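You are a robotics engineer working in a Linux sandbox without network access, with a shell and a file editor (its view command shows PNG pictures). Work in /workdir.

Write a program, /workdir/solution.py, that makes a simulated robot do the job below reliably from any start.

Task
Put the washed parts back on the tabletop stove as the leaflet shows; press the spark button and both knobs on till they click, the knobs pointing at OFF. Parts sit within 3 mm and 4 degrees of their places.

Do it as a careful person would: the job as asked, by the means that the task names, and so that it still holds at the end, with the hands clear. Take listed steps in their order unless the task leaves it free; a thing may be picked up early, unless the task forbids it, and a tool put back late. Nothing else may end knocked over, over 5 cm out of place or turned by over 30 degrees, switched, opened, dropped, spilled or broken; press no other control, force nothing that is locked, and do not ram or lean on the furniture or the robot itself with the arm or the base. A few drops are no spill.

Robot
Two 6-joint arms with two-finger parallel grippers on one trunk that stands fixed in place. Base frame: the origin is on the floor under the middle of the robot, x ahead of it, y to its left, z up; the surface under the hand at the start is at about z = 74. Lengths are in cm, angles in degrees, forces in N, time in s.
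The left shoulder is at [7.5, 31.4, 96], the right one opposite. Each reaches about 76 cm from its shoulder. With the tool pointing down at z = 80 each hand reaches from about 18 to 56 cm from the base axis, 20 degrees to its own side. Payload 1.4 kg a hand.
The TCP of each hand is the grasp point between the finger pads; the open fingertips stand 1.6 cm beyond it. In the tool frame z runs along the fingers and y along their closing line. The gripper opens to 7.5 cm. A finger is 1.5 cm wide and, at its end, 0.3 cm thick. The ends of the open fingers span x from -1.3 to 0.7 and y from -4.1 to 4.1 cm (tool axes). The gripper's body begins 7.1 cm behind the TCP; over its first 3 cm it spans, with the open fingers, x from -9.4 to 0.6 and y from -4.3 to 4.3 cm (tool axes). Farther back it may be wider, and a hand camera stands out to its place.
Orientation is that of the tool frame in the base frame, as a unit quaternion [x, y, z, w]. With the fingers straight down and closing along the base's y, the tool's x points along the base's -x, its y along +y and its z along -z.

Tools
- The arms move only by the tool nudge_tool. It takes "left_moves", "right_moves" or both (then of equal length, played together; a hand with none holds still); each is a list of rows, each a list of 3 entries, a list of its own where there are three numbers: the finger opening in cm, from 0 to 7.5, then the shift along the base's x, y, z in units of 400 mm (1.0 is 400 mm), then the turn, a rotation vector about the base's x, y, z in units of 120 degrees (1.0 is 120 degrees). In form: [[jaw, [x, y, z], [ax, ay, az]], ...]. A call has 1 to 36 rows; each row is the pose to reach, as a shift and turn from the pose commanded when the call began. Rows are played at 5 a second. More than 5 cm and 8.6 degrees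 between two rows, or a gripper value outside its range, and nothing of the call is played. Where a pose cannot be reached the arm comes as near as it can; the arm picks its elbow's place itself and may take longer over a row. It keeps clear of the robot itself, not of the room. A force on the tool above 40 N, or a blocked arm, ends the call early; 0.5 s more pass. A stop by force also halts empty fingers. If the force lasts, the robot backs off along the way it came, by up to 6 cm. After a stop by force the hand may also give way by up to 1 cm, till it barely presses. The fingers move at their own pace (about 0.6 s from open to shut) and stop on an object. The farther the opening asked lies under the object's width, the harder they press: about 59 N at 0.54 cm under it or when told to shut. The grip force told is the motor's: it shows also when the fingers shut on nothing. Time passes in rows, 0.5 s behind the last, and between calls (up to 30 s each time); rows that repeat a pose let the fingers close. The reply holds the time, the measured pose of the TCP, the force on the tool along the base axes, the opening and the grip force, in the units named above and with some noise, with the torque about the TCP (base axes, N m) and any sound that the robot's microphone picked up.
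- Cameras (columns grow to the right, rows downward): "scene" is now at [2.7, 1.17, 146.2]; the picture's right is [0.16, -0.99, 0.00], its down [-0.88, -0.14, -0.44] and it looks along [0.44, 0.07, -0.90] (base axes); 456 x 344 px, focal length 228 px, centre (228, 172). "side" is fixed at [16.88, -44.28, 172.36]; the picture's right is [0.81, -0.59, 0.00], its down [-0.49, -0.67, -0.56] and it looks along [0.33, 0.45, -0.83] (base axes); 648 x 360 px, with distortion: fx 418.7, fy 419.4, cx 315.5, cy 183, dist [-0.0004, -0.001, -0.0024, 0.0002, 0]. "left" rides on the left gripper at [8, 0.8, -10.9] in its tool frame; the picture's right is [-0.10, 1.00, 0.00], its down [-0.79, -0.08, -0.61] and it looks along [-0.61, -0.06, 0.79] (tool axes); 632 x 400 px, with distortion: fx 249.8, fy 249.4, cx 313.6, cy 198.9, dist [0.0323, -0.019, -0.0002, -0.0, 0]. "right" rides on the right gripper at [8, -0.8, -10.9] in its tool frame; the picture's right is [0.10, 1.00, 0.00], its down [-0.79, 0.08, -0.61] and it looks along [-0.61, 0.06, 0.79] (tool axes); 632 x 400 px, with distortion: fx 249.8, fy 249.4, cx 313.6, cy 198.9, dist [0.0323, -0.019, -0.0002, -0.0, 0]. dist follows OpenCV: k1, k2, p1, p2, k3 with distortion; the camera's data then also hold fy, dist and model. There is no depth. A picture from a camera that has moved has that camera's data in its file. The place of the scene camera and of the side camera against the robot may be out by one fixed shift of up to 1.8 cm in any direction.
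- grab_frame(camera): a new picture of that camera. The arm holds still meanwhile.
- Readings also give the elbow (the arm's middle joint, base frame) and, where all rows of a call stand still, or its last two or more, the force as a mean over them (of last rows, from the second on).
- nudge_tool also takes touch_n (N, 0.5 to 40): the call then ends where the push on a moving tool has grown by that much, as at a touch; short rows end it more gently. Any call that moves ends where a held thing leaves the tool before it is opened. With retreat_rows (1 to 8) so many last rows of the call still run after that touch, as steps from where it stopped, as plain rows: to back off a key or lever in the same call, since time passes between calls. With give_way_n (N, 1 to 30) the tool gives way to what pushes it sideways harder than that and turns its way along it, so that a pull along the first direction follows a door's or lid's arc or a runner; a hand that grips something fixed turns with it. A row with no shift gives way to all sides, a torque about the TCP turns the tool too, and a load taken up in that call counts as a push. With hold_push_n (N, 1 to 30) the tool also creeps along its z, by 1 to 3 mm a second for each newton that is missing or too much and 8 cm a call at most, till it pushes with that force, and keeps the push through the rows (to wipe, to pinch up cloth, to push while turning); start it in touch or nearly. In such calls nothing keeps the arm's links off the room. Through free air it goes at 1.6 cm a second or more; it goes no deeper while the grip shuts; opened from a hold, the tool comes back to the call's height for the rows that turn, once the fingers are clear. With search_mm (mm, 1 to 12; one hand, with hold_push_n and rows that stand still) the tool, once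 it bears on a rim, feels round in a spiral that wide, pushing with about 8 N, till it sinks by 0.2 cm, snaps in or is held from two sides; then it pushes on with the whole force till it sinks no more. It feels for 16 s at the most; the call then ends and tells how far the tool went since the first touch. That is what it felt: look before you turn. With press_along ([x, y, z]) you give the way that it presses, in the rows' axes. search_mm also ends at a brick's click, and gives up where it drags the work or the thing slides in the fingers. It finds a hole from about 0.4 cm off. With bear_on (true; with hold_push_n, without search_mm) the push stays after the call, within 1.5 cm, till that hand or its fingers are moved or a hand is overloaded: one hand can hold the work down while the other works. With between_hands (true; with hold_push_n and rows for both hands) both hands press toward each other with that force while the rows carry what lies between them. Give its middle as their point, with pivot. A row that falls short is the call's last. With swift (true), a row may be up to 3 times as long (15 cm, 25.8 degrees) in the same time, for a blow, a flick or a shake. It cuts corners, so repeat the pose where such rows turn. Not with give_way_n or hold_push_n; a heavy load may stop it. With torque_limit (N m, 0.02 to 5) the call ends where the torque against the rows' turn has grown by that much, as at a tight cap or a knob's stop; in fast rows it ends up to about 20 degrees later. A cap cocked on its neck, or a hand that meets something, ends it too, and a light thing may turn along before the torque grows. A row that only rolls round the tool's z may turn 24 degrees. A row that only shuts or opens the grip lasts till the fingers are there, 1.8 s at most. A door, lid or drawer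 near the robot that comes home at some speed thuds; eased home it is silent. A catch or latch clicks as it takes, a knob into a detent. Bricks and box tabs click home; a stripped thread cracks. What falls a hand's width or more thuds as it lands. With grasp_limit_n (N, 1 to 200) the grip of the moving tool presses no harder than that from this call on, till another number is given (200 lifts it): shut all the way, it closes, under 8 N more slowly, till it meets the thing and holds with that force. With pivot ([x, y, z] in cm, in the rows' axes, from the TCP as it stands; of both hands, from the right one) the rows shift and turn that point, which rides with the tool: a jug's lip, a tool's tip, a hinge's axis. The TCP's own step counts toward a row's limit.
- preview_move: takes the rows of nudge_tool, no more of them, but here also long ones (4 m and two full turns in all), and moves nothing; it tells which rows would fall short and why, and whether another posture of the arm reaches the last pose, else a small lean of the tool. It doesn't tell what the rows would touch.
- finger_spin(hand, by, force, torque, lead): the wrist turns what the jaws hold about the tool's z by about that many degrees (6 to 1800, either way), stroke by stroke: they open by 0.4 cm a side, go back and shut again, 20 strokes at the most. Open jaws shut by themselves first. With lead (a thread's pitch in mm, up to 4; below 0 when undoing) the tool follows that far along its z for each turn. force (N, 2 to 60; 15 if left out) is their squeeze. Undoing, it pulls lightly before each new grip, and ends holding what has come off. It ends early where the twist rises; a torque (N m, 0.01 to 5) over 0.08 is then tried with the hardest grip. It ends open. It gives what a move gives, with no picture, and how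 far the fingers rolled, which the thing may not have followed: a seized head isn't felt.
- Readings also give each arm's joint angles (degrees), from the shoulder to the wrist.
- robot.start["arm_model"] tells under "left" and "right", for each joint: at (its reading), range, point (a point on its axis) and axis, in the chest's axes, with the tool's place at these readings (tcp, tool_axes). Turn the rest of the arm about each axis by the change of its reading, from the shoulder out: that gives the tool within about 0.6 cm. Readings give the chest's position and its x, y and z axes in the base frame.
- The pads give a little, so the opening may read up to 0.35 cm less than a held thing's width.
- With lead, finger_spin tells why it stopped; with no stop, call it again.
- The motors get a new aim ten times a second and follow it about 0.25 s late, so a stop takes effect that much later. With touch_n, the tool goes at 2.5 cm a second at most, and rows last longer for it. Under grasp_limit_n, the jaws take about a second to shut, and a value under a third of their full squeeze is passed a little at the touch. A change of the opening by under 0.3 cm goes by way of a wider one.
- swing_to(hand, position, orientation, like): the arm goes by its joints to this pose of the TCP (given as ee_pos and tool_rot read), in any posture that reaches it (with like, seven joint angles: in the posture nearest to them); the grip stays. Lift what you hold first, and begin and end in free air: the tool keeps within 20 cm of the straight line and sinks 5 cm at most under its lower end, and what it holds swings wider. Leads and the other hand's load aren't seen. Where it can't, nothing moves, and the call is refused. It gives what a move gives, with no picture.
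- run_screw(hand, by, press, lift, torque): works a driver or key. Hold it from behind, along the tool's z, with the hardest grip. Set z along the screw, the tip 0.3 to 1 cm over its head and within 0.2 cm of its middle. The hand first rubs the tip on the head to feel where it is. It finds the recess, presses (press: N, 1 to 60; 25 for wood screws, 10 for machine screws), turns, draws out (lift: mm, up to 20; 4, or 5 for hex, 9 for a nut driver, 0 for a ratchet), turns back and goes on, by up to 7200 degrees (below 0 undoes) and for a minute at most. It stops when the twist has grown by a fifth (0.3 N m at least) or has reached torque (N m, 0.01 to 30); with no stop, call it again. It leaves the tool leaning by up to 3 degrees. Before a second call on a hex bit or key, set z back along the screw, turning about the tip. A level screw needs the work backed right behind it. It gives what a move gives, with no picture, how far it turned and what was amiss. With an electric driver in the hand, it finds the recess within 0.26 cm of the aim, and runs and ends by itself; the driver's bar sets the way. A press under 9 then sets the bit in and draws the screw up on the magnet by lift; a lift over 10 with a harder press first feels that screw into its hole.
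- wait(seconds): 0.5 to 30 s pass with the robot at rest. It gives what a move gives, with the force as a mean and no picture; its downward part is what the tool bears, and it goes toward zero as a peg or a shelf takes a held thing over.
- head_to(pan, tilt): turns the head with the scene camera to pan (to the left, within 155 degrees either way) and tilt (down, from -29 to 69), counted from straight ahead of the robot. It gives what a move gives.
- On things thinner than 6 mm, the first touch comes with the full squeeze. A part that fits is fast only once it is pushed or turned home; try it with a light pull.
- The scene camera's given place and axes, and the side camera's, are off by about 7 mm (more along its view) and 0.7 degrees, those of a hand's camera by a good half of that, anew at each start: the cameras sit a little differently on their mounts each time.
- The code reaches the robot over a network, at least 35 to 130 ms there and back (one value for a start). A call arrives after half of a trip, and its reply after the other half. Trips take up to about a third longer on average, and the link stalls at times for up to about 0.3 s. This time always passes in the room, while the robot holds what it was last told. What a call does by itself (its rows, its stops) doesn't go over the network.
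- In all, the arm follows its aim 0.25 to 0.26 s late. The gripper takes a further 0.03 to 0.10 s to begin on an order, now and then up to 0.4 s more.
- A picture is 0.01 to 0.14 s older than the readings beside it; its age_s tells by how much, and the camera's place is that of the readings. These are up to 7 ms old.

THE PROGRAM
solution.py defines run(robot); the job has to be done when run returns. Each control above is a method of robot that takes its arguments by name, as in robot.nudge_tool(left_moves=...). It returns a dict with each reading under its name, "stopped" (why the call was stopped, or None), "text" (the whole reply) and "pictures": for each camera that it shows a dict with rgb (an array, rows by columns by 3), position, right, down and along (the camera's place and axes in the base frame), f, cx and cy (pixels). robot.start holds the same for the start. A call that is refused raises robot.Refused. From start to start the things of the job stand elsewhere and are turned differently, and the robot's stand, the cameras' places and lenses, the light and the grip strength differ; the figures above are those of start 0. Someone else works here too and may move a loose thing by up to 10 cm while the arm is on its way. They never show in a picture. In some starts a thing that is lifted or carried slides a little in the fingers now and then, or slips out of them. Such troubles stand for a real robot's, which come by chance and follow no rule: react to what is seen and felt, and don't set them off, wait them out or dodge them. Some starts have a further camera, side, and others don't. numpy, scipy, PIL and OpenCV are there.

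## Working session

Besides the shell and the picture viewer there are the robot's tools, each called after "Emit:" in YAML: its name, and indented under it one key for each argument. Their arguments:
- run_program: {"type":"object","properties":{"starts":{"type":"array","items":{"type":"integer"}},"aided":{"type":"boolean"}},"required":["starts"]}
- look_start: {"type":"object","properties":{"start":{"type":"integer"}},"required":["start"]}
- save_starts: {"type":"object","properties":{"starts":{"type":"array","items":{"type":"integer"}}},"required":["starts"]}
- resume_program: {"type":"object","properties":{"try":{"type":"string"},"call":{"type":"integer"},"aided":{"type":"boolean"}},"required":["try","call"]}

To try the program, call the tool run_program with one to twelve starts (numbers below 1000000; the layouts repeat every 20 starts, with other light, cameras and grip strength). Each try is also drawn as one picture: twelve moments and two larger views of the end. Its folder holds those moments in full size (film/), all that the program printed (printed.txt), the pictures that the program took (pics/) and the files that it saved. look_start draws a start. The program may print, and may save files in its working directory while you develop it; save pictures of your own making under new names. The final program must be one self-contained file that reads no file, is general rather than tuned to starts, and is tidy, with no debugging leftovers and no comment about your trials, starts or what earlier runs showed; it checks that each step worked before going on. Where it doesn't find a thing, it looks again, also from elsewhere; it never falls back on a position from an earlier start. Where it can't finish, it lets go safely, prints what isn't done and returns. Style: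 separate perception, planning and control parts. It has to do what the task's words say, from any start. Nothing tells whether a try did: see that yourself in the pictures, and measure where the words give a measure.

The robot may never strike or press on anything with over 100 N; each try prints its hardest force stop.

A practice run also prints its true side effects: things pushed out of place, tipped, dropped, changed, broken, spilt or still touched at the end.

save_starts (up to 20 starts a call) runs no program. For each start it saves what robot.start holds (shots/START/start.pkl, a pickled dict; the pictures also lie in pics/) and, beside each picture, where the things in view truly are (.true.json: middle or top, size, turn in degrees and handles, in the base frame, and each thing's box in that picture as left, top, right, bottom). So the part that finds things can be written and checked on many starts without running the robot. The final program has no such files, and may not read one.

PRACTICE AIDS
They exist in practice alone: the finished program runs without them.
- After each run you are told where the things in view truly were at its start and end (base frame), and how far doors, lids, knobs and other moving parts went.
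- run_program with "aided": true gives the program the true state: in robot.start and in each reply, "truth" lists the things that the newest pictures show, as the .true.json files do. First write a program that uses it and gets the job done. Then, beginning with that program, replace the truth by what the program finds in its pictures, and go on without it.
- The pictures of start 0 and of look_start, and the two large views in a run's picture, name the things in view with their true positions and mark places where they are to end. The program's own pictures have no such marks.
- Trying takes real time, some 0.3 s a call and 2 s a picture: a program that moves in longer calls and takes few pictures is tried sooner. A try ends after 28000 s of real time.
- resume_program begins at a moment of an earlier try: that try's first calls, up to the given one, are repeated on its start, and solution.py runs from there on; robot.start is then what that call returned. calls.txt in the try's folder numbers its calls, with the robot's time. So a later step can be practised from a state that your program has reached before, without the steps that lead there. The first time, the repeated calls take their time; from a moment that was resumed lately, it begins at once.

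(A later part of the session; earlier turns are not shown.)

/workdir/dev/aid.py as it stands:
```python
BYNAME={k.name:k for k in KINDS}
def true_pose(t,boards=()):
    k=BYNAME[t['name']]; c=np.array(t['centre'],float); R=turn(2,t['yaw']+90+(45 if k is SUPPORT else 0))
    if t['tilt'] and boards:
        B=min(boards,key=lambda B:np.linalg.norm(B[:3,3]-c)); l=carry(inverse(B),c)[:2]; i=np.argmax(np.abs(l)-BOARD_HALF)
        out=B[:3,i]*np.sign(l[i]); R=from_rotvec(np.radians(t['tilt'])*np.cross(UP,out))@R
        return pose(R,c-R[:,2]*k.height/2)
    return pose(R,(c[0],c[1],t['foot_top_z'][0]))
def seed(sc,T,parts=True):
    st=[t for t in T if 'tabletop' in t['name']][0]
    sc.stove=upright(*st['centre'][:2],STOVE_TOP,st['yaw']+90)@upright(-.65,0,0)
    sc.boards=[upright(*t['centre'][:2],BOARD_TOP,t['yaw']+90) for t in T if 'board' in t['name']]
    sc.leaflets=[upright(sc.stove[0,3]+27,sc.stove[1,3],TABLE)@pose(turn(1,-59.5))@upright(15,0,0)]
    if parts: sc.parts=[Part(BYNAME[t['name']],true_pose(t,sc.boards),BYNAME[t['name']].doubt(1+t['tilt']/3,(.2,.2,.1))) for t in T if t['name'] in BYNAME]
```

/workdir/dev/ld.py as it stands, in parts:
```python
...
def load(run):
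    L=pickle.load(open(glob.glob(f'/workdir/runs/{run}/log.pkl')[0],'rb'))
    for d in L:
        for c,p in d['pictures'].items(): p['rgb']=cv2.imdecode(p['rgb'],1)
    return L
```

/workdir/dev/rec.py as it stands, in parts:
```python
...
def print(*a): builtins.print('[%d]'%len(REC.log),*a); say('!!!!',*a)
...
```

```bash
cd /workdir && cat src/i_*.py; cat dev/rec.py
```

```text
# ======================================================================================
# The job: looking round, handling one part, and the whole sequence
# ======================================================================================

class Lookout:
    """Finds the things, and finds them again when they have moved."""

    HEAD_TURNS = ((7, 60), (-8, 56), (22, 56), (7, 68), (7, 48))
    SURE = 1.3    # the merit of a sighting that needs no second look

    def __init__(self, driver):
        self.driver, self.scene = driver, driver.scene
        self.coverage, self.head_turn, self.stove_from_head = None, None, None

    def find_fixtures(self):
        scene = self.scene
        for head_turn in self.HEAD_TURNS:
            view = self.driver.overlook(*head_turn)
            stove = find_stove(view)
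            if stove is None:
                continue
            boards, leaflets = find_boards(view, stove), find_leaflets(view, stove)
            if scene.stove is None or len(boards + leaflets) > len(scene.boards + scene.leaflets):
                scene.stove, scene.boards, scene.leaflets = stove, boards, leaflets
                self.head_turn, self.stove_from_head = head_turn, stove
            if len(scene.boards + scene.leaflets) == 3:
                break
        if scene.stove is None:
            raise Mishap('the stove was not found')
        self.coverage = Coverage(scene.stove)

    def check_stove(self):
        """Follow the stove if the head sees that it has moved."""
        stove = find_stove(self.driver.overlook(*self.head_turn))
        if stove is not None and stride(stove, self.stove_from_head) > 1.0:
            self.scene.move_stove(stove @ inverse(self.stove_from_head))
            self.stove_from_head = stove

    def get_bearings(self, hand):
        """Learn how the hand and its camera sit, from looks at the stove from several sides."""
        side, cameras = 1 if hand.name == 'left' else -1, []
        for target, distance in (((-2, 4 * side, 0), 30), ((-6, 0, 0), 20), ((-4, 9 * side, 0), 20)):
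            _, tool = viewpoint(self.scene, hand, carry(self.scene.stove, target), distance, cameras)
            cameras.append(self.look_from(hand, tool, KINDS, calibrate=True).camera)

    def look_from(self, hand, tool, kinds, calibrate=False):
        hand.jaw = FULL_OPENING
        self.driver.travel(hand, tool)
        view = self.driver.look(hand, calibrate)
        self.take_in(hand, view, kinds)
        return view

    def take_in(self, hand, view, kinds):
        """Search a picture for parts of these kinds."""
        quality = sight_quality(hand, Relief(self.scene.fixtures()), view.camera[None], self.coverage.tiles)[0]
        if quality.max() > 0.15:
            find_parts(view, self.scene, kinds, self.coverage.tiles[quality > 0.15])
        self.coverage.note(view.camera, quality)

    def look_close(self, point, kinds):
        """Look at a point with the hand that sees it best, from a side that is new."""
        options = [(*viewpoint(self.scene, hand, point, 20, self.coverage.cameras[-3:]), hand)
                   for hand in self.driver.hands]
        cost, tool, hand = min(options, key=lambda option: option[0] + (option[2] is not self.driver.active))
        if not np.isfinite(cost):
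            raise Mishap('there is no place to look from')
        return self.look_from(hand, tool, kinds)

    def seek(self, least, hands=None):
        """Look for the missing parts as long as a look is worth this much."""
        while self.scene.missing():
            options = [(*survey_pose(self.scene, hand, self.coverage), hand) for hand in hands or self.driver.hands]
            worth, tool, hand = max(options, key=lambda option: option[0] * (1 + (option[2] is self.driver.active)))
            if worth < least:
                break
            self.look_from(hand, tool, KINDS)

    def lose(self, part, points, radius):
        """Forget a part, which may now lie within the radius of one of the points."""
        self.scene.parts.remove(part)
        self.coverage.expect(points, radius)

    def check_neighbours(self, hand, view, part):
        """Make sure that the other loose parts in a picture are still where they were."""
        for other in [p for p in self.scene.parts if p is not part and not p.place]:
            if has_gone(view, other, self.scene.obstacles(other)):
                self.lose(other, other.pose[:3, 3], 11)
                self.take_in(hand, view, self.scene.missing())

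    def part_for(self, place):
        """The loose part that is to go to the place, looked for all over if need be."""
        scene, goal = self.scene, self.scene.goal(place)
        self.seek(1.5)
        for _ in range(3):
            if not scene.loose(place.kind):
                self.seek(0.3)
            if not scene.loose(place.kind):
                self.coverage = Coverage(scene.stove)
                continue
            part = min(scene.loose(place.kind), key=lambda p: gap_between(p.pose, goal))
            if part.merit >= self.SURE or part.checked:
                return part
            self.lose(part, part.pose[:3, 3], 4)
            self.look_close(part.pose[:3, 3], KINDS)
            for again in scene.parts:
                again.checked |= gap_between(again.pose, part.pose) < 3
        raise Mishap(f'no {place.kind.name} was found')


class Fitter:
    """Takes parts up and puts them down."""

    def __init__(self, driver, lookout):
        self.driver, self.lookout, self.scene = driver, lookout, driver.scene

    def sight(self, hand, part, fresh):
        """Measure the part that the hand is about to take."""
        view, kind = self.driver.look(hand), part.kind
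        doubt = kind.doubt(0.2, 0.1) if fresh else kind.doubt(0.7, (0.5, 0.5, 0.2))
        if not self.scene.track(part, view, doubt, kind.doubt(3, (0.8, 0.8, 0.1)), fresh):
            self.lookout.lose(part, part.pose[:3, 3], 11)
            self.lookout.take_in(hand, view, KINDS)
            raise Mishap(f'the {kind.name} is not where it was')
        return view

    def draw_in(self, part):
        """Draw a part that cannot be taken where it lies to a better spot, with the fingertips in its bore."""
        driver = self.driver
        hand, hook, end, shift = plan_drag(self.scene, driver.hands, part)
        hand.jaw = 0.0
        driver.travel(hand, raised(part.pose @ hook, HOVER))
        self.sight(hand, part, fresh=False)
        for height in (2.5, 1.2, 1.0):
            driver.settle(hand, raised(part.pose @ hook, height), touch_n=10)
            self.sight(hand, part, fresh=True)
        driver.glide(hand, part.pose @ hook, 0.3, touch_n=8)
        driver.glide(hand, part.pose @ end, 0.6)
        driver.rise(hand, HOVER)
        part.pose = shifted(part.pose, shift)
        self.sight(hand, part, fresh=False)

    def pick(self, move):
        driver, hand, part, kind = self.driver, move.hand, move.part, move.part.kind
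        hand.jaw = kind.opening
        driver.travel(hand, raised(move.pick, HOVER))
        view = self.sight(hand, part, fresh=False)
        if kind is KNOB and not has_spot(view, kind, part.pose, []):
            raise Doubt(part, 'the knob points another way')
        self.lookout.check_neighbours(hand, view, part)
        move = adjust_move(self.scene, move)
        if not np.isfinite(move.cost):
            raise Mishap(f'the {kind.name} cannot be taken as planned')
        driver.travel(hand, raised(move.pick, kind.height - kind.tips[0] + 0.8))
        self.sight(hand, part, fresh=True)
        driver.glide(hand, move.pick, 0.5, touch_n=10)
        self.sight(hand, part, fresh=True)
        if stride(hand.tool, move.pick) > 0.8:
            raise Mishap(f'the fingers did not get round the {kind.name}')
        if stride(hand.tool, move.pick) > 0.2:
            driver.settle(hand, move.pick)
        part.pose = part.pose @ move.turn
        hold = inverse(hand.tool) @ part.pose
        driver.set_jaws(hand, 0.0)
        if not max(kind.width - 0.8, 0.85 * kind.width - 0.2) < hand.width < kind.width + 0.4:
            driver.set_jaws(hand, kind.opening)
            raise Doubt(part, f'the fingers did not shut on the {kind.name}')
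        hand.part, hand.hold = part, hold
        driver.rise(hand, 2.5)
        self.check_hold(hand, 2.0, (0.08, 0.25, 0.08), fresh=False)

    def check_hold(self, hand, turn_deg=0.3, shift_cm=0.03, fresh=True):
        if not hand.measure_hold(self.driver.look(hand), self.scene, turn_deg, shift_cm, fresh):
            raise Mishap(f'the {hand.part.kind.name} is not seen in the fingers')

    def bring(self, hand, goal, height):
        """Carry the held part over a goal; gives the goal's frame, turned to suit the grip."""
        for _ in range(3):
            frame = drop_frame(self.scene, hand, goal)
            if frame is None:
                break
            self.driver.travel(hand, raised(frame, height) @ inverse(hand.hold))
            self.check_hold(hand, 0.7, 0.05, fresh=False)
            if stride(hand.part.pose, raised(frame, height)) < 1.2:
                return frame
        raise Mishap(f'the {hand.part.kind.name} cannot be put down as it is held')

    def line_up(self, hand, frame):
        """Bring the held part to a nearby pose, by sight."""
        for _ in range(3):
            self.driver.glide(hand, raised(frame, 0.2) @ inverse(hand.hold), 1.0)
            self.check_hold(hand)
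            if stride(hand.part.pose, raised(frame, 0.2)) < 0.45:
                break
        self.driver.settle(hand, frame @ inverse(hand.hold))

    def height_over(self, hand, frame):
        """How far the held part is seen to stand above a pose; infinite if it is off to the side."""
        self.check_hold(hand, 0.5, 0.04)
        aside, above, _ = misfit(hand.part, frame)
        return above if aside < 0.8 else np.inf

    def seat(self, hand, frame, place, feel):
        """One try at getting the held part home, by feel if so asked; tells whether it went there."""
        driver = self.driver
        self.line_up(hand, raised(frame, place.depth + 0.4))
        driver.sounds.clear()
        driver.glide(hand, raised(frame, -0.1) @ inverse(hand.hold), 0.3, touch_n=8)
        before, above = np.inf, self.height_over(hand, frame)
        while place.stop < above < before - 0.1:
            driver.press(hand, 8 if feel else 5, **({'search_mm': 6} if feel else {}))
            before, above = above, self.height_over(hand, frame)
        if above > place.stop:
            return False
        if place.clicks:
            for force in (8, 14, 22):
                if not driver.clicked():
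                    driver.press(hand, force)
            driver.glide(hand, frame @ inverse(hand.hold))
        return driver.clicked() or not place.clicks

    def release(self, hand, frame):
        """Let go of the part and draw back; tells whether it is then seen there."""
        part, hand.part = hand.part, None
        part.pose, part.covariance = frame, part.kind.doubt(1.3, 0.12)
        self.driver.set_jaws(hand, part.kind.opening)
        self.driver.rise(hand, HOVER)
        return self.gauge(part, self.driver.look(hand))

    def gauge(self, part, view):
        """Measure a part that has been put down; tells whether the picture shows it."""
        return self.scene.track(part, view, part.kind.doubt(0.7, 0.1), part.kind.doubt(6, 0.6), fresh=False)

    def set_down(self, hand, goal):
        frame = self.bring(hand, goal, 2.0)
        self.driver.glide(hand, raised(frame, -0.1) @ inverse(hand.hold), 0.4, touch_n=8)
        self.release(hand, frame)

    def let_go(self, hand):
        """Lower a part that cannot be put down squarely till it touches, and leave it there."""
        tool = landing(self.scene, hand)
        self.driver.travel(hand, raised(tool, 3))
        self.driver.glide(hand, tool, 0.4, touch_n=8)
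        self.forget(hand, (hand.tool @ hand.hold)[:3, 3])
        self.driver.rise(hand, HOVER)

    def forget(self, hand, points):
        """Open the fingers; the part that they held now lies near one of the points."""
        part, hand.part = hand.part, None
        self.lookout.lose(part, points, 8)
        self.driver.set_jaws(hand, part.kind.opening)

    def install(self, hand, place):
        part, goal = hand.part, self.scene.goal(place)
        self.scene.approached = place
        frame = self.bring(hand, goal, HOVER)
        if not hand.sees_stove:
            raise StoveLost('the stove is not where it was')
        onward = unit((hand.part.pose - hand.tool @ hand.mount)[:3, 3] * [1, 1, 0])    # told least well by a picture
        if not any(self.seat(hand, shifted(frame, offset * onward), place, feel)
                   for offset, feel in ((0, False), (0.3, False), (-0.3, False), (0, True))):
            raise Mishap(f'the {place.name} does not go home')
        seen = self.release(hand, shifted(frame, goal[:3, 3] - frame[:3, 3]))
        self.verify(part, place, seen)
        self.scene.approached = None

    def verify(self, part, place, seen):
        """Count the part as fitted if it sits in the place; a doubt is settled from other sides."""
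        part.place = None
        for further_looks in (2, 1, 0):
            aside, above, angle = misfit(part, self.scene.goal(place))
            if seen and aside < 0.22 and abs(above) < 0.25 and angle < 3.0:
                part.place = place
                return
            if further_looks:
                seen = self.gauge(part, self.lookout.look_close(part.pose[:3, 3], ()))
        if not seen:
            self.lookout.lose(part, part.pose[:3, 3], 6)
        raise Mishap(f'the {place.name} does not sit right')


class Job:
    ATTEMPTS = 14    # carries and failed tries for one place

    def __init__(self, robot):
        self.scene = Scene()
        self.driver = Driver(robot, self.scene)
        self.lookout = Lookout(self.driver)
        self.fitter = Fitter(self.driver, self.lookout)

    def survey(self):
        for hand in self.driver.hands:
            hand.calibrate(self.driver.picture(hand.name))
            self.driver.glide(hand, PARKED[hand.name], 2.8)
        self.lookout.find_fixtures()
        for hand in reversed(self.driver.hands):
            self.persist(self.lookout.get_bearings, hand)
            self.persist(self.lookout.seek, 5.0, [hand])

    def persist(self, step, *arguments):
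        """Take a step, and take it again after a mishap; tells whether it worked."""
        for _ in range(3):
            try:
                step(*arguments)
                return True
            except Mishap as mishap:
                self.recover(mishap)
        return False

    def recover(self, mishap):
        """Take note of a lost part, and bring the hand up into free air."""
        print(f'{mishap}; trying again')
        driver, hand = self.driver, self.driver.active
        try:
            if isinstance(mishap, Doubt):
                mishap.part.merit, mishap.part.checked = 0.0, False
            if isinstance(mishap, Slip):
                self.fitter.forget(hand, np.array(driver.trail[-10:]) + hand.tool[:3, :3] @ hand.hold[:3, 3])
            driver.rise(hand, np.clip(STOVE_TOP + 9 - hand.tool[2, 3], 0.5, 4))
            if isinstance(mishap, StoveLost):
                driver.park(hand)
                self.lookout.check_stove()
        except Slip as slip:
            self.recover(slip)
        except Mishap as further:
            print(further)

    def fill(self, place):
        """Bring a part to the place, by way of other spots if need be."""
        scene, fitter, move, failures = self.scene, self.fitter, None, 0
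        for _ in range(self.ATTEMPTS):
            try:
                if not self.driver.active.part:
                    move, failures = plan_move(scene, self.driver.hands, self.lookout.part_for(place), place), 0
                    if not np.isfinite(move.cost):
                        fitter.draw_in(move.part)
                        continue
                    fitter.pick(move)
                if failures >= 4:
                    fitter.let_go(move.hand)
                elif failures >= 2:
                    fitter.set_down(move.hand, spare_goal(scene, move.hand))
                elif not move.place:
                    fitter.set_down(move.hand, move.goal)
                else:
                    fitter.install(move.hand, place)
                    return True
            except Mishap as mishap:
                failures += 1
                self.recover(mishap)
        return False

    def inspect(self):
        """Look the stove over; the place of a part that has been disturbed is open again."""
        scene = self.scene
        for side in (1, -1):
            view = self.lookout.look_close(carry(scene.stove, (-2, side * 5, 0)), ())
            for part in [p for p in scene.parts if p.place and not scene.covered(p.place)]:
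                if part.place.local[1, 3] * side >= 0:
                    self.fitter.verify(part, part.place, self.fitter.gauge(part, view))

    def assemble(self):
        for _ in range(3):
            if not all(self.fill(place) for place in self.scene.open_places()):
                return
            self.persist(self.inspect)
            if not self.scene.open_places():
                return

    def withdraw(self):
        """Set down whatever is still held, and move the hand clear."""
        hand = self.driver.active
        if hand.part and not self.persist(lambda: hand.part and self.fitter.let_go(hand)):
            self.driver.glide(hand, raised(hand.tool, TABLE - hand.tool[2, 3]), 0.4, touch_n=8)
            self.fitter.forget(hand, hand.tool[:3, 3])
        self.persist(self.driver.park, hand)


def run(robot):
    job = Job(robot)
    try:
        job.survey()
    except Mishap as mishap:
        print(mishap)
    else:
        job.assemble()
        job.withdraw()
    undone = [place.name for place in job.scene.open_places()]
    print(f'Not done: {", ".join(undone)}.' if undone else 'All parts are in their places.')


import pickle,time,traceback,builtins
OUT=open('dev.txt','w',buffering=1)
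def say(*a): builtins.print(*a,file=OUT)
def print(*a): builtins.print('[%d]'%len(REC.log),*a); say('!!!!',*a)
class Rec:
    def __init__(s,r):
        s.r=r; s.start=r.start; s.Refused=r.Refused; s.log=[]; s.seen=None; s.add('start',{},r.start)
    def add(s,name,kw,rep):
        d=dict(rep); d['tag']=name; d['kw']=kw
        d['pictures']={c:{k:(cv2.imencode('.png',v)[1] if k=='rgb' else v) for k,v in p.items()} for c,p in (rep.get('pictures') or {}).items()}
        s.log.append(d); s.last=rep; s.t=rep.get('t',getattr(s,'t',0))
        if name=='grab_frame': s.seen=rep.get('truth')
        if name=='nudge_tool':
            h='left' if 'left_moves' in kw else 'right'; g={k:v for k,v in kw.items() if 'moves' not in k}
            if g or rep['stopped'] or rep.get('heard'): say('   call',len(s.log)-1,h,g,'F',rep[h+'_wrist_force'],'w',rep[h+'_grip_width'],'stopped:',str(rep['stopped'])[:75],'heard',rep.get('heard'))
    def __getattr__(s,name):
        def f(**kw):
            t=time.time(); rep=getattr(s.r,name)(**kw); s.add(name,kw,rep); s.log[-1]['wall']=(t,time.time(),time.process_time()); return rep
        return f
    def save(s): pickle.dump(s.log,open('log.pkl','wb'))
def fmt(d): return '[%4.1f %4.1f %4.1f |%5.2f %5.2f %5.2f]'%(*np.degrees(d[:3]),*d[3:])
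def spy(cls,name,show):
    f=getattr(cls,name) if cls else globals()[name]
    def g(*a,**k):
        st=show(*a,**k); next(st); r=f(*a,**k)
        try: st.send(r)
        except StopIteration: pass
        return r
    if cls: setattr(cls,name,g)
    else: globals()[name]=g
_search=search_pose; FITS=[]
def search_pose(*a,**k):
    FITS.append(_search(*a,**k)); del FITS[:-3]; return FITS[-1]
def tru(part):
    c=[t for t in (REC.seen or []) if t['name']==part.kind.name]
    if not c: return ''
    t=min(c,key=lambda t:np.linalg.norm(np.array(t['centre'])-part.pose[:3,3])); return 'TRUE %s y%s t%s z%s'%(t['centre'][:2],t['yaw'],t['tilt'],t['foot_top_z'][0])
def _loc(hand,view,scene,*a,**k):
    t=hand.tool; r=yield; f=FITS[-1]
    REC.log[-1]['note']=dict(hand=hand.name,camera=view.camera,mount=hand.mount,width=hand.width,stove=scene.stove,boards=scene.boards,leaflets=scene.leaflets,fits=[],things=[(p.kind.name,p.pose,bool(p.place)) for p in scene.parts],tool=hand.tool,hold=hand.hold if hand.part else None)
    say('   pic %d t%.0f %s loc %.2f/%d'%(len(REC.log)-1,REC.t,hand.name[0],f.support,f.seen),fmt(displacement(hand.tool,t)),'' if r else 'DISAGREE' if f.seen>300 else 'no stove')
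def _trk(scene,part,view,*a,**k):
    t=part.pose; c=part.covariance; FITS.clear(); r=yield; f,g=FITS[0],FITS[-1]
    REC.log[-1].get('note',{}).get('fits',[]).append((part.kind.name,t,c,a,part.pose,f.support,g.support,g.pose))
    say('     trk %s %.2f,%.2f/%d'%(part.kind.name[-9:],f.support,g.support,f.seen),fmt(displacement(part.pose,t)),'at %.2f %.2f %.2f l%.1f y%.1f'%(*part.pose[:3,3],lean_of(part.pose),yaw_of(part.pose)),tru(part),'' if r else 'NOT THERE')
def _cal(hand,picture):
    t=hand.mount; r=yield
    say('   calib',hand.name,'sup %.2f'%FITS[-1].support,fmt(displacement(hand.mount,t)))
def _adm(scene,p):
    yield
    if p in scene.parts: say('     admit %s m%.2f at %.1f %.1f %.1f l%.0f'%(p.kind.name,p.merit,*p.pose[:3,3],lean_of(p.pose)),tru(p))
def _plan(scene,hands,part,place):
    m=yield
    say('==',place.name,m.hand.name,'cost %.1f lean %.0f'%(m.cost,180-lean_of(m.pick)),'from',part.pose[:3,3].round(1),'direct' if m.place else m.goal[:3,3].round(1))
def _drag(scene,hands,part):
    r=yield
    T=part.pose@r[1]; say('== DRAG',r[0].name,r[3].round(1),'lean %.0f slack %.2f'%(180-lean_of(T),Posture(r[0].name,r[0].error.reading_for(T)).slack))
def _swung(hand,view,scene):
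    r=yield
    say('     SWUNG?',r,[round(f.support,2) for f in FITS])
def _trav(d,hand,end):
    yield
    if stride(hand.tool,end)>0.9: say('   travel miss',fmt(displacement(hand.tool,end)),'slack %.2f'%Posture(hand.name,hand.error.reading).slack)
def _mis(part,goal):
    r=yield
    say('     misfit %.2f %.2f %.1f'%r)
def _lose(s,part,pts,r):
    say('   LOSE',part.kind.name,part.pose[:3,3].round(1),r); yield
def _jaw(s,hand,o):
    yield
    say('   jaws',o,'->',hand.width)
spy(None,'plan_drag',_drag); spy(Hand,'find_swung',_swung); spy(Driver,'travel',_trav); spy(Hand,'locate',_loc); spy(Scene,'track',_trk); spy(Hand,'calibrate',_cal); spy(Scene,'admit',_adm); spy(None,'plan_move',_plan); spy(None,'misfit',_mis); spy(Lookout,'lose',_lose); spy(Driver,'set_jaws',_jaw)
_run=run
def run(robot):
    global REC
    REC=Rec(robot)
    try: _run(REC)
    except Exception: print(traceback.format_exc()[-500:])
    finally: REC.save()
```

```bash
cd /workdir && cat dev/plan0.py; (OMP_NUM_THREADS=1 python dev/plan0.py 0 1 2 3 4 5 6 7 8 9 > /tmp/p0a.txt 2>&1 &) ; (OMP_NUM_THREADS=1 python dev/plan0.py 10 11 12 13 14 15 16 17 18 19 > /tmp/p0b.txt 2>&1 &); grep -n "admit\|!!!!\|LOSE\|==" runs/013_start30/dev.txt | head -70; grep -c pic runs/013_start30/dev.txt
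```

```text
exec(open('/workdir/dev/ba.py').read()); exec(open('/workdir/dev/aid.py').read())
import time,json
for n in map(int,sys.argv[1:] or range(20)):
    s=pickle.load(open(f'shots/{n}/start.pkl','rb')); T=json.load(open(f'shots/{n}/pics/000_scene.true.json'))['things']
    sc=Scene(); seed(sc,T); hands=[Hand(h,s,s['pictures'][h]) for h in HANDS]
    for h in hands: h.error.follow(pose(pointing(0),(25,48 if h.name=='left' else -48,100)))
    print('layout',n,len(sc.parts)); t=time.time(); line=[]
    for place in PLACES:
        ps=[p for p in sc.parts if p.kind is place.kind and not p.place]
        if not ps: line.append(place.name+' MISSING'); continue
        part=min(ps,key=lambda p:gap_between(p.pose,sc.goal(place))); txt=place.name.replace('burner ','').replace('left ','L').replace('right ','R')[:12]+':'
        for k in range(3):
            m=plan_move(sc,hands,part,place)
            if not np.isfinite(m.cost): txt+=' NONE'; part.place=place; part.pose=sc.goal(place); break
            h=m.hand; lean=lambda T:np.degrees(np.arccos(-T[2,2]))
            txt+=' %s%.0f/%.1f'%(h.name[0],lean(m.pick),m.cost)
            try:
                h.width=part.kind.opening
                route(sc,h,raised(m.pick,HOVER)); h.error.follow(h.error.reading_for(m.pick)); h.width=part.kind.width
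                h.part=part; h.hold=inverse(m.grip); e=m.goal@m.grip
                route(sc,h,raised(e,HOVER))
            except Mishap: txt+=' NOROUTE'
            h.error.follow(h.error.reading_for(m.goal@m.grip)); h.part=None; part.pose=m.goal
            if m.place: part.place=place; break
            txt+='>(%.0f,%.0f,%.0f)'%tuple(m.goal[:3,3])
        line.append(txt)
    print('  '+' | '.join(line),'%.1fs'%(time.time()-t),flush=True)
5:     admit large burner cap m0.74 at 48.3 34.3 74.5 l0 TRUE [48.0, 33.3] y-89.0 t0 z74.6
6:     admit stove knob m0.81 at 54.6 17.1 80.6 l3 TRUE [39.0, 33.3] y-89.0 t0 z74.6
7:     admit stove knob m0.98 at 39.3 34.0 74.7 l0 TRUE [39.0, 33.3] y-89.0 t0 z74.6
8:     admit stove knob m1.03 at 39.3 34.0 74.7 l0 TRUE [39.0, 33.3] y-89.0 t0 z74.6
14:     admit drip pan m1.06 at 73.7 -29.2 74.3 l2 TRUE [73.1, -30.2] y-151.0 t3 z73.9
15:     admit pan support m1.20 at 42.0 -33.2 74.7 l0 TRUE [41.4, -33.9] y-87.0 t0 z74.6
16:     admit large flame ring m1.44 at 52.7 -16.1 74.6 l0 TRUE [52.2, -17.0] y-122.0 t0 z74.6
17:     admit small burner cap m0.84 at 43.8 -16.1 74.6 l0 TRUE [43.3, -16.4] y-46.0 t0 z74.6
18:     admit stove knob m1.39 at 34.2 -22.1 74.6 l0 TRUE [33.7, -22.9] y-74.0 t0 z74.6
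19:     admit spark button m1.45 at 51.4 -25.0 74.6 l0 TRUE [50.8, -25.8] y-87.0 t0 z74.6
21:     admit drip pan m1.13 at 73.6 -29.3 74.4 l3 TRUE [73.1, -30.2] y-151.0 t3 z73.9
22:     admit large flame ring m1.53 at 52.7 -16.2 74.6 l0 TRUE [52.2, -17.0] y-122.0 t0 z74.6
23:     admit small burner cap m1.52 at 43.7 -15.7 74.6 l0 TRUE [43.3, -16.4] y-46.0 t0 z74.6
24:     admit spark button m1.58 at 51.3 -25.0 74.6 l0 TRUE [50.8, -25.8] y-87.0 t0 z74.6
27:     admit drip pan m0.60 at 62.2 49.2 74.6 l0 TRUE [61.9, 48.2] y-89.0 t0 z74.6
28:     admit large burner head m1.27 at 66.4 34.5 74.7 l0 TRUE [66.0, 33.5] y-89.0 t0 z74.6
29:     admit small flame ring m1.55 at 57.3 34.3 74.6 l0 TRUE [57.0, 33.4] y-89.0 t0 z74.6
32:     admit large burner cap m0.90 at 48.3 34.2 74.6 l0 TRUE [48.0, 33.3] y-89.0 t0 z74.6
36:     admit drip pan m1.35 at 61.7 49.0 74.6 l0 TRUE [61.9, 48.2] y-89.0 t0 z74.6
37:     admit pan support m1.35 at 42.3 48.8 74.8 l1 TRUE [42.6, 48.0] y-89.0 t0 z74.6
38:     admit large burner cap m1.05 at 47.7 34.2 74.7 l0 TRUE [48.0, 33.3] y-89.0 t0 z74.6
39:     admit stove knob m1.05 at 38.9 34.4 74.6 l0 TRUE [39.0, 33.3] y-89.0 t0 z74.6
41:     admit large burner head m1.52 at 66.4 34.4 74.4 l1 TRUE [66.0, 33.5] y-89.0 t0 z74.6
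42:     admit large burner cap m1.50 at 48.3 34.2 74.6 l0 TRUE [48.0, 33.3] y-89.0 t0 z74.6
43:     admit stove knob m1.39 at 39.3 34.0 74.6 l0 TRUE [39.0, 33.3] y-89.0 t0 z74.6
45:     admit pan support m1.47 at 42.9 48.8 74.7 l1 TRUE [42.6, 48.0] y-89.0 t0 z74.6
47:     admit drip pan m1.19 at 73.7 -29.4 74.3 l2 TRUE [73.1, -30.2] y-151.0 t3 z73.9
48:     admit pan support m1.56 at 41.8 -33.2 74.7 l0 TRUE [41.4, -33.9] y-87.0 t0 z74.6
49:     admit stove knob m1.49 at 34.1 -22.2 74.5 l0 TRUE [33.7, -22.9] y-74.0 t0 z74.6
51:     admit small burner cap m1.55 at 43.7 -15.7 74.6 l0 TRUE [43.3, -16.4] y-46.0 t0 z74.6
52:     admit stove knob m1.53 at 34.0 -22.2 74.5 l0 TRUE [33.7, -22.9] y-74.0 t0 z74.6
53:== left drip pan left cost 1.2 lean 5 from [61.7 49.  74.6] direct
77:     admit stove knob m1.47 at 39.3 34.0 74.7 l0 TRUE [39.0, 33.3] y-89.0 t0 z74.6
78:   LOSE drip pan [ 73.7 -29.4  74.3] 4
81:     admit drip pan m1.20 at 73.6 -29.2 74.4 l3 TRUE [73.1, -30.2] y-151.0 t3 z73.9
85:     admit pan support m1.47 at 42.8 48.8 74.7 l0 TRUE [42.6, 48.0] y-89.0 t0 z74.6
88:     admit large burner cap m1.50 at 48.3 34.2 74.6 l0 TRUE [48.0, 33.3] y-89.0 t0 z74.6
91:     admit small burner head m1.40 at 69.1 -2.7 73.9 l1 TRUE [68.5, -3.5] y-5.0 t0 z74.0
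92:   LOSE drip pan [ 73.6 -29.2  74.4] 4
95:     admit drip pan m1.22 at 73.6 -29.2 74.4 l3 TRUE [73.1, -30.2] y-151.0 t3 z73.9
96:   LOSE drip pan [ 73.6 -29.2  74.4] 4
98:!!!! no drip pan was found; trying again
100:     admit drip pan m1.20 at 73.5 -29.3 74.4 l3 TRUE [73.1, -30.2] y-151.0 t3 z73.9
101:   LOSE drip pan [ 73.5 -29.3  74.4] 4
104:     admit drip pan m1.23 at 73.6 -29.2 74.5 l3 TRUE [73.1, -30.2] y-151.0 t3 z73.9
105:   LOSE drip pan [ 73.6 -29.2  74.5] 4
108:     admit drip pan m1.23 at 73.6 -29.3 74.4 l3 TRUE [73.1, -30.2] y-151.0 t3 z73.9
109:   LOSE drip pan [ 73.6 -29.3  74.4] 4
111:!!!! no drip pan was found; trying again
113:     admit drip pan m1.24 at 73.6 -29.2 74.4 l3 TRUE [73.1, -30.2] y-151.0 t3 z73.9
114:   LOSE drip pan [ 73.6 -29.2  74.4] 4
117:     admit drip pan m1.16 at 73.6 -29.2 74.5 l3 TRUE [73.1, -30.2] y-151.0 t3 z73.9
118:   LOSE drip pan [ 73.6 -29.2  74.5] 4
121:     admit drip pan m1.23 at 73.6 -29.2 74.4 l3 TRUE [73.1, -30.2] y-151.0 t3 z73.9
122:   LOSE drip pan [ 73.6 -29.2  74.4] 4
124:!!!! no drip pan was found; trying again
126:     admit drip pan m1.24 at 73.6 -29.3 74.4 l3 TRUE [73.1, -30.2] y-151.0 t3 z73.9
127:   LOSE drip pan [ 73.6 -29.3  74.4] 4
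130:     admit drip pan m1.21 at 73.5 -29.2 74.3 l3 TRUE [73.1, -30.2] y-151.0 t3 z73.9
131:   LOSE drip pan [ 73.5 -29.2  74.3] 4
134:     admit drip pan m1.23 at 73.6 -29.2 74.3 l3 TRUE [73.1, -30.2] y-151.0 t3 z73.9
135:   LOSE drip pan [ 73.6 -29.2  74.3] 4
137:!!!! no drip pan was found; trying again
139:     admit drip pan m1.22 at 73.6 -29.3 74.4 l3 TRUE [73.1, -30.2] y-151.0 t3 z73.9
140:   LOSE drip pan [ 73.6 -29.3  74.4] 4
143:     admit drip pan m1.22 at 73.5 -29.2 74.4 l3 TRUE [73.1, -30.2] y-151.0 t3 z73.9
144:   LOSE drip pan [ 73.5 -29.2  74.4] 4
147:     admit drip pan m1.18 at 73.6 -29.3 74.4 l3 TRUE [73.1, -30.2] y-151.0 t3 z73.9
148:   LOSE drip pan [ 73.6 -29.3  74.4] 4
150:!!!! no drip pan was found; trying again
112
```

```bash
cd /workdir && sed -n 76,112p runs/013_start30/dev.txt | cut -c1-170; cat /tmp/p0a.txt /tmp/p0b.txt
```

```text
   pic 60 t199 l loc 0.71/454 [ 0.0  0.0  0.0 | 0.00  0.00  0.00] DISAGREE
     admit stove knob m1.47 at 39.3 34.0 74.7 l0 TRUE [39.0, 33.3] y-89.0 t0 z74.6
   LOSE drip pan [ 73.7 -29.4  74.3] 4
   pic 64 t216 r loc 0.00/0 [ 0.0  0.0  0.0 | 0.00  0.00  0.00] no stove
   pic 66 t221 r loc 0.00/0 [ 0.0  0.0  0.0 | 0.00  0.00  0.00] no stove
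     admit drip pan m1.20 at 73.6 -29.2 74.4 l3 TRUE [73.1, -30.2] y-151.0 t3 z73.9
   pic 69 t233 r loc 0.98/64 [ 0.0  0.0  0.0 | 0.00  0.00  0.00] no stove
   pic 71 t243 r loc 0.93/2004 [-0.0 -0.1  0.1 |-0.12  0.03 -0.09] 
   pic 75 t257 l loc 0.90/981 [-0.2 -0.1 -0.1 |-0.03  0.04  0.04] 
     admit pan support m1.47 at 42.8 48.8 74.7 l0 TRUE [42.6, 48.0] y-89.0 t0 z74.6
   pic 77 t269 l loc 0.00/0 [ 0.0  0.0  0.0 | 0.00  0.00  0.00] no stove
   pic 79 t277 l loc 0.82/1345 [ 0.0 -0.2 -0.0 | 0.08  0.00  0.03] 
     admit large burner cap m1.50 at 48.3 34.2 74.6 l0 TRUE [48.0, 33.3] y-89.0 t0 z74.6
   pic 81 t287 l loc 0.00/0 [ 0.0  0.0  0.0 | 0.00  0.00  0.00] no stove
   pic 84 t296 l loc 0.80/1472 [-0.1  0.1 -0.1 |-0.06 -0.05 -0.10] 
     admit small burner head m1.40 at 69.1 -2.7 73.9 l1 TRUE [68.5, -3.5] y-5.0 t0 z74.0
   LOSE drip pan [ 73.6 -29.2  74.4] 4
   pic 89 t310 r loc 0.00/0 [ 0.0  0.0  0.0 | 0.00  0.00  0.00] no stove
   pic 91 t315 r loc 0.00/0 [ 0.0  0.0  0.0 | 0.00  0.00  0.00] no stove
     admit drip pan m1.22 at 73.6 -29.2 74.4 l3 TRUE [73.1, -30.2] y-151.0 t3 z73.9
   LOSE drip pan [ 73.6 -29.2  74.4] 4
   pic 93 t323 r loc 0.00/0 [ 0.0  0.0  0.0 | 0.00  0.00  0.00] no stove
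!!!! no drip pan was found; trying again
   pic 96 t329 r loc 0.00/0 [ 0.0  0.0  0.0 | 0.00  0.00  0.00] no stove
     admit drip pan m1.20 at 73.5 -29.3 74.4 l3 TRUE [73.1, -30.2] y-151.0 t3 z73.9
   LOSE drip pan [ 73.5 -29.3  74.4] 4
   pic 98 t337 r loc 0.00/0 [ 0.0  0.0  0.0 | 0.00  0.00  0.00] no stove
   pic 100 t342 r loc 0.00/0 [ 0.0  0.0  0.0 | 0.00  0.00  0.00] no stove
     admit drip pan m1.23 at 73.6 -29.2 74.5 l3 TRUE [73.1, -30.2] y-151.0 t3 z73.9
   LOSE drip pan [ 73.6 -29.2  74.5] 4
   pic 102 t349 r loc 0.00/0 [ 0.0  0.0  0.0 | 0.00  0.00  0.00] no stove
   pic 104 t354 r loc 0.00/0 [ 0.0  0.0  0.0 | 0.00  0.00  0.00] no stove
     admit drip pan m1.23 at 73.6 -29.3 74.4 l3 TRUE [73.1, -30.2] y-151.0 t3 z73.9
   LOSE drip pan [ 73.6 -29.3  74.4] 4
   pic 106 t362 r loc 0.00/0 [ 0.0  0.0  0.0 | 0.00  0.00  0.00] no stove
!!!! no drip pan was found; trying again
   pic 109 t368 r loc 0.00/0 [ 0.0  0.0  0.0 | 0.00  0.00  0.00] no stove
```

```bash
cd /workdir && cat > dev/pic.py <<'EOF'
import sys,pickle,cv2,numpy as np
run=sys.argv[1]; L=pickle.load(open(f'runs/{run}/log.pkl','rb'))
ims=[]
for k in map(int,sys.argv[2:]):
    for c,p in L[k]['pictures'].items():
        im=cv2.imdecode(p['rgb'],1)[...,::-1].copy(); im=cv2.resize(im,(632,400)); cv2.putText(im,str(k),(5,20),0,0.7,(0,0,255),2); ims.append(im)
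        print(k,c,np.round(p['position'],1),np.round(p['along'],2))
while len(ims)%2 and len(ims)>1: ims.append(ims[0]*0)
cv2.imwrite('v/a.png',np.vstack([np.hstack(ims[i:i+2]) for i in range(0,len(ims),2)]))
EOF
python dev/pic.py 013_start30 64 66 89 93
```

```text
64 right [ 55.9 -30.5  83.2] [ 0.98  0.08 -0.16]
66 right [ 55.5 -36.8 100.1] [-0.12  0.38 -0.92]
89 right [ 55.8 -30.2  83.3] [ 0.98  0.07 -0.17]
93 right [ 56.6 -34.7  83.4] [ 0.93  0.33 -0.16]
```

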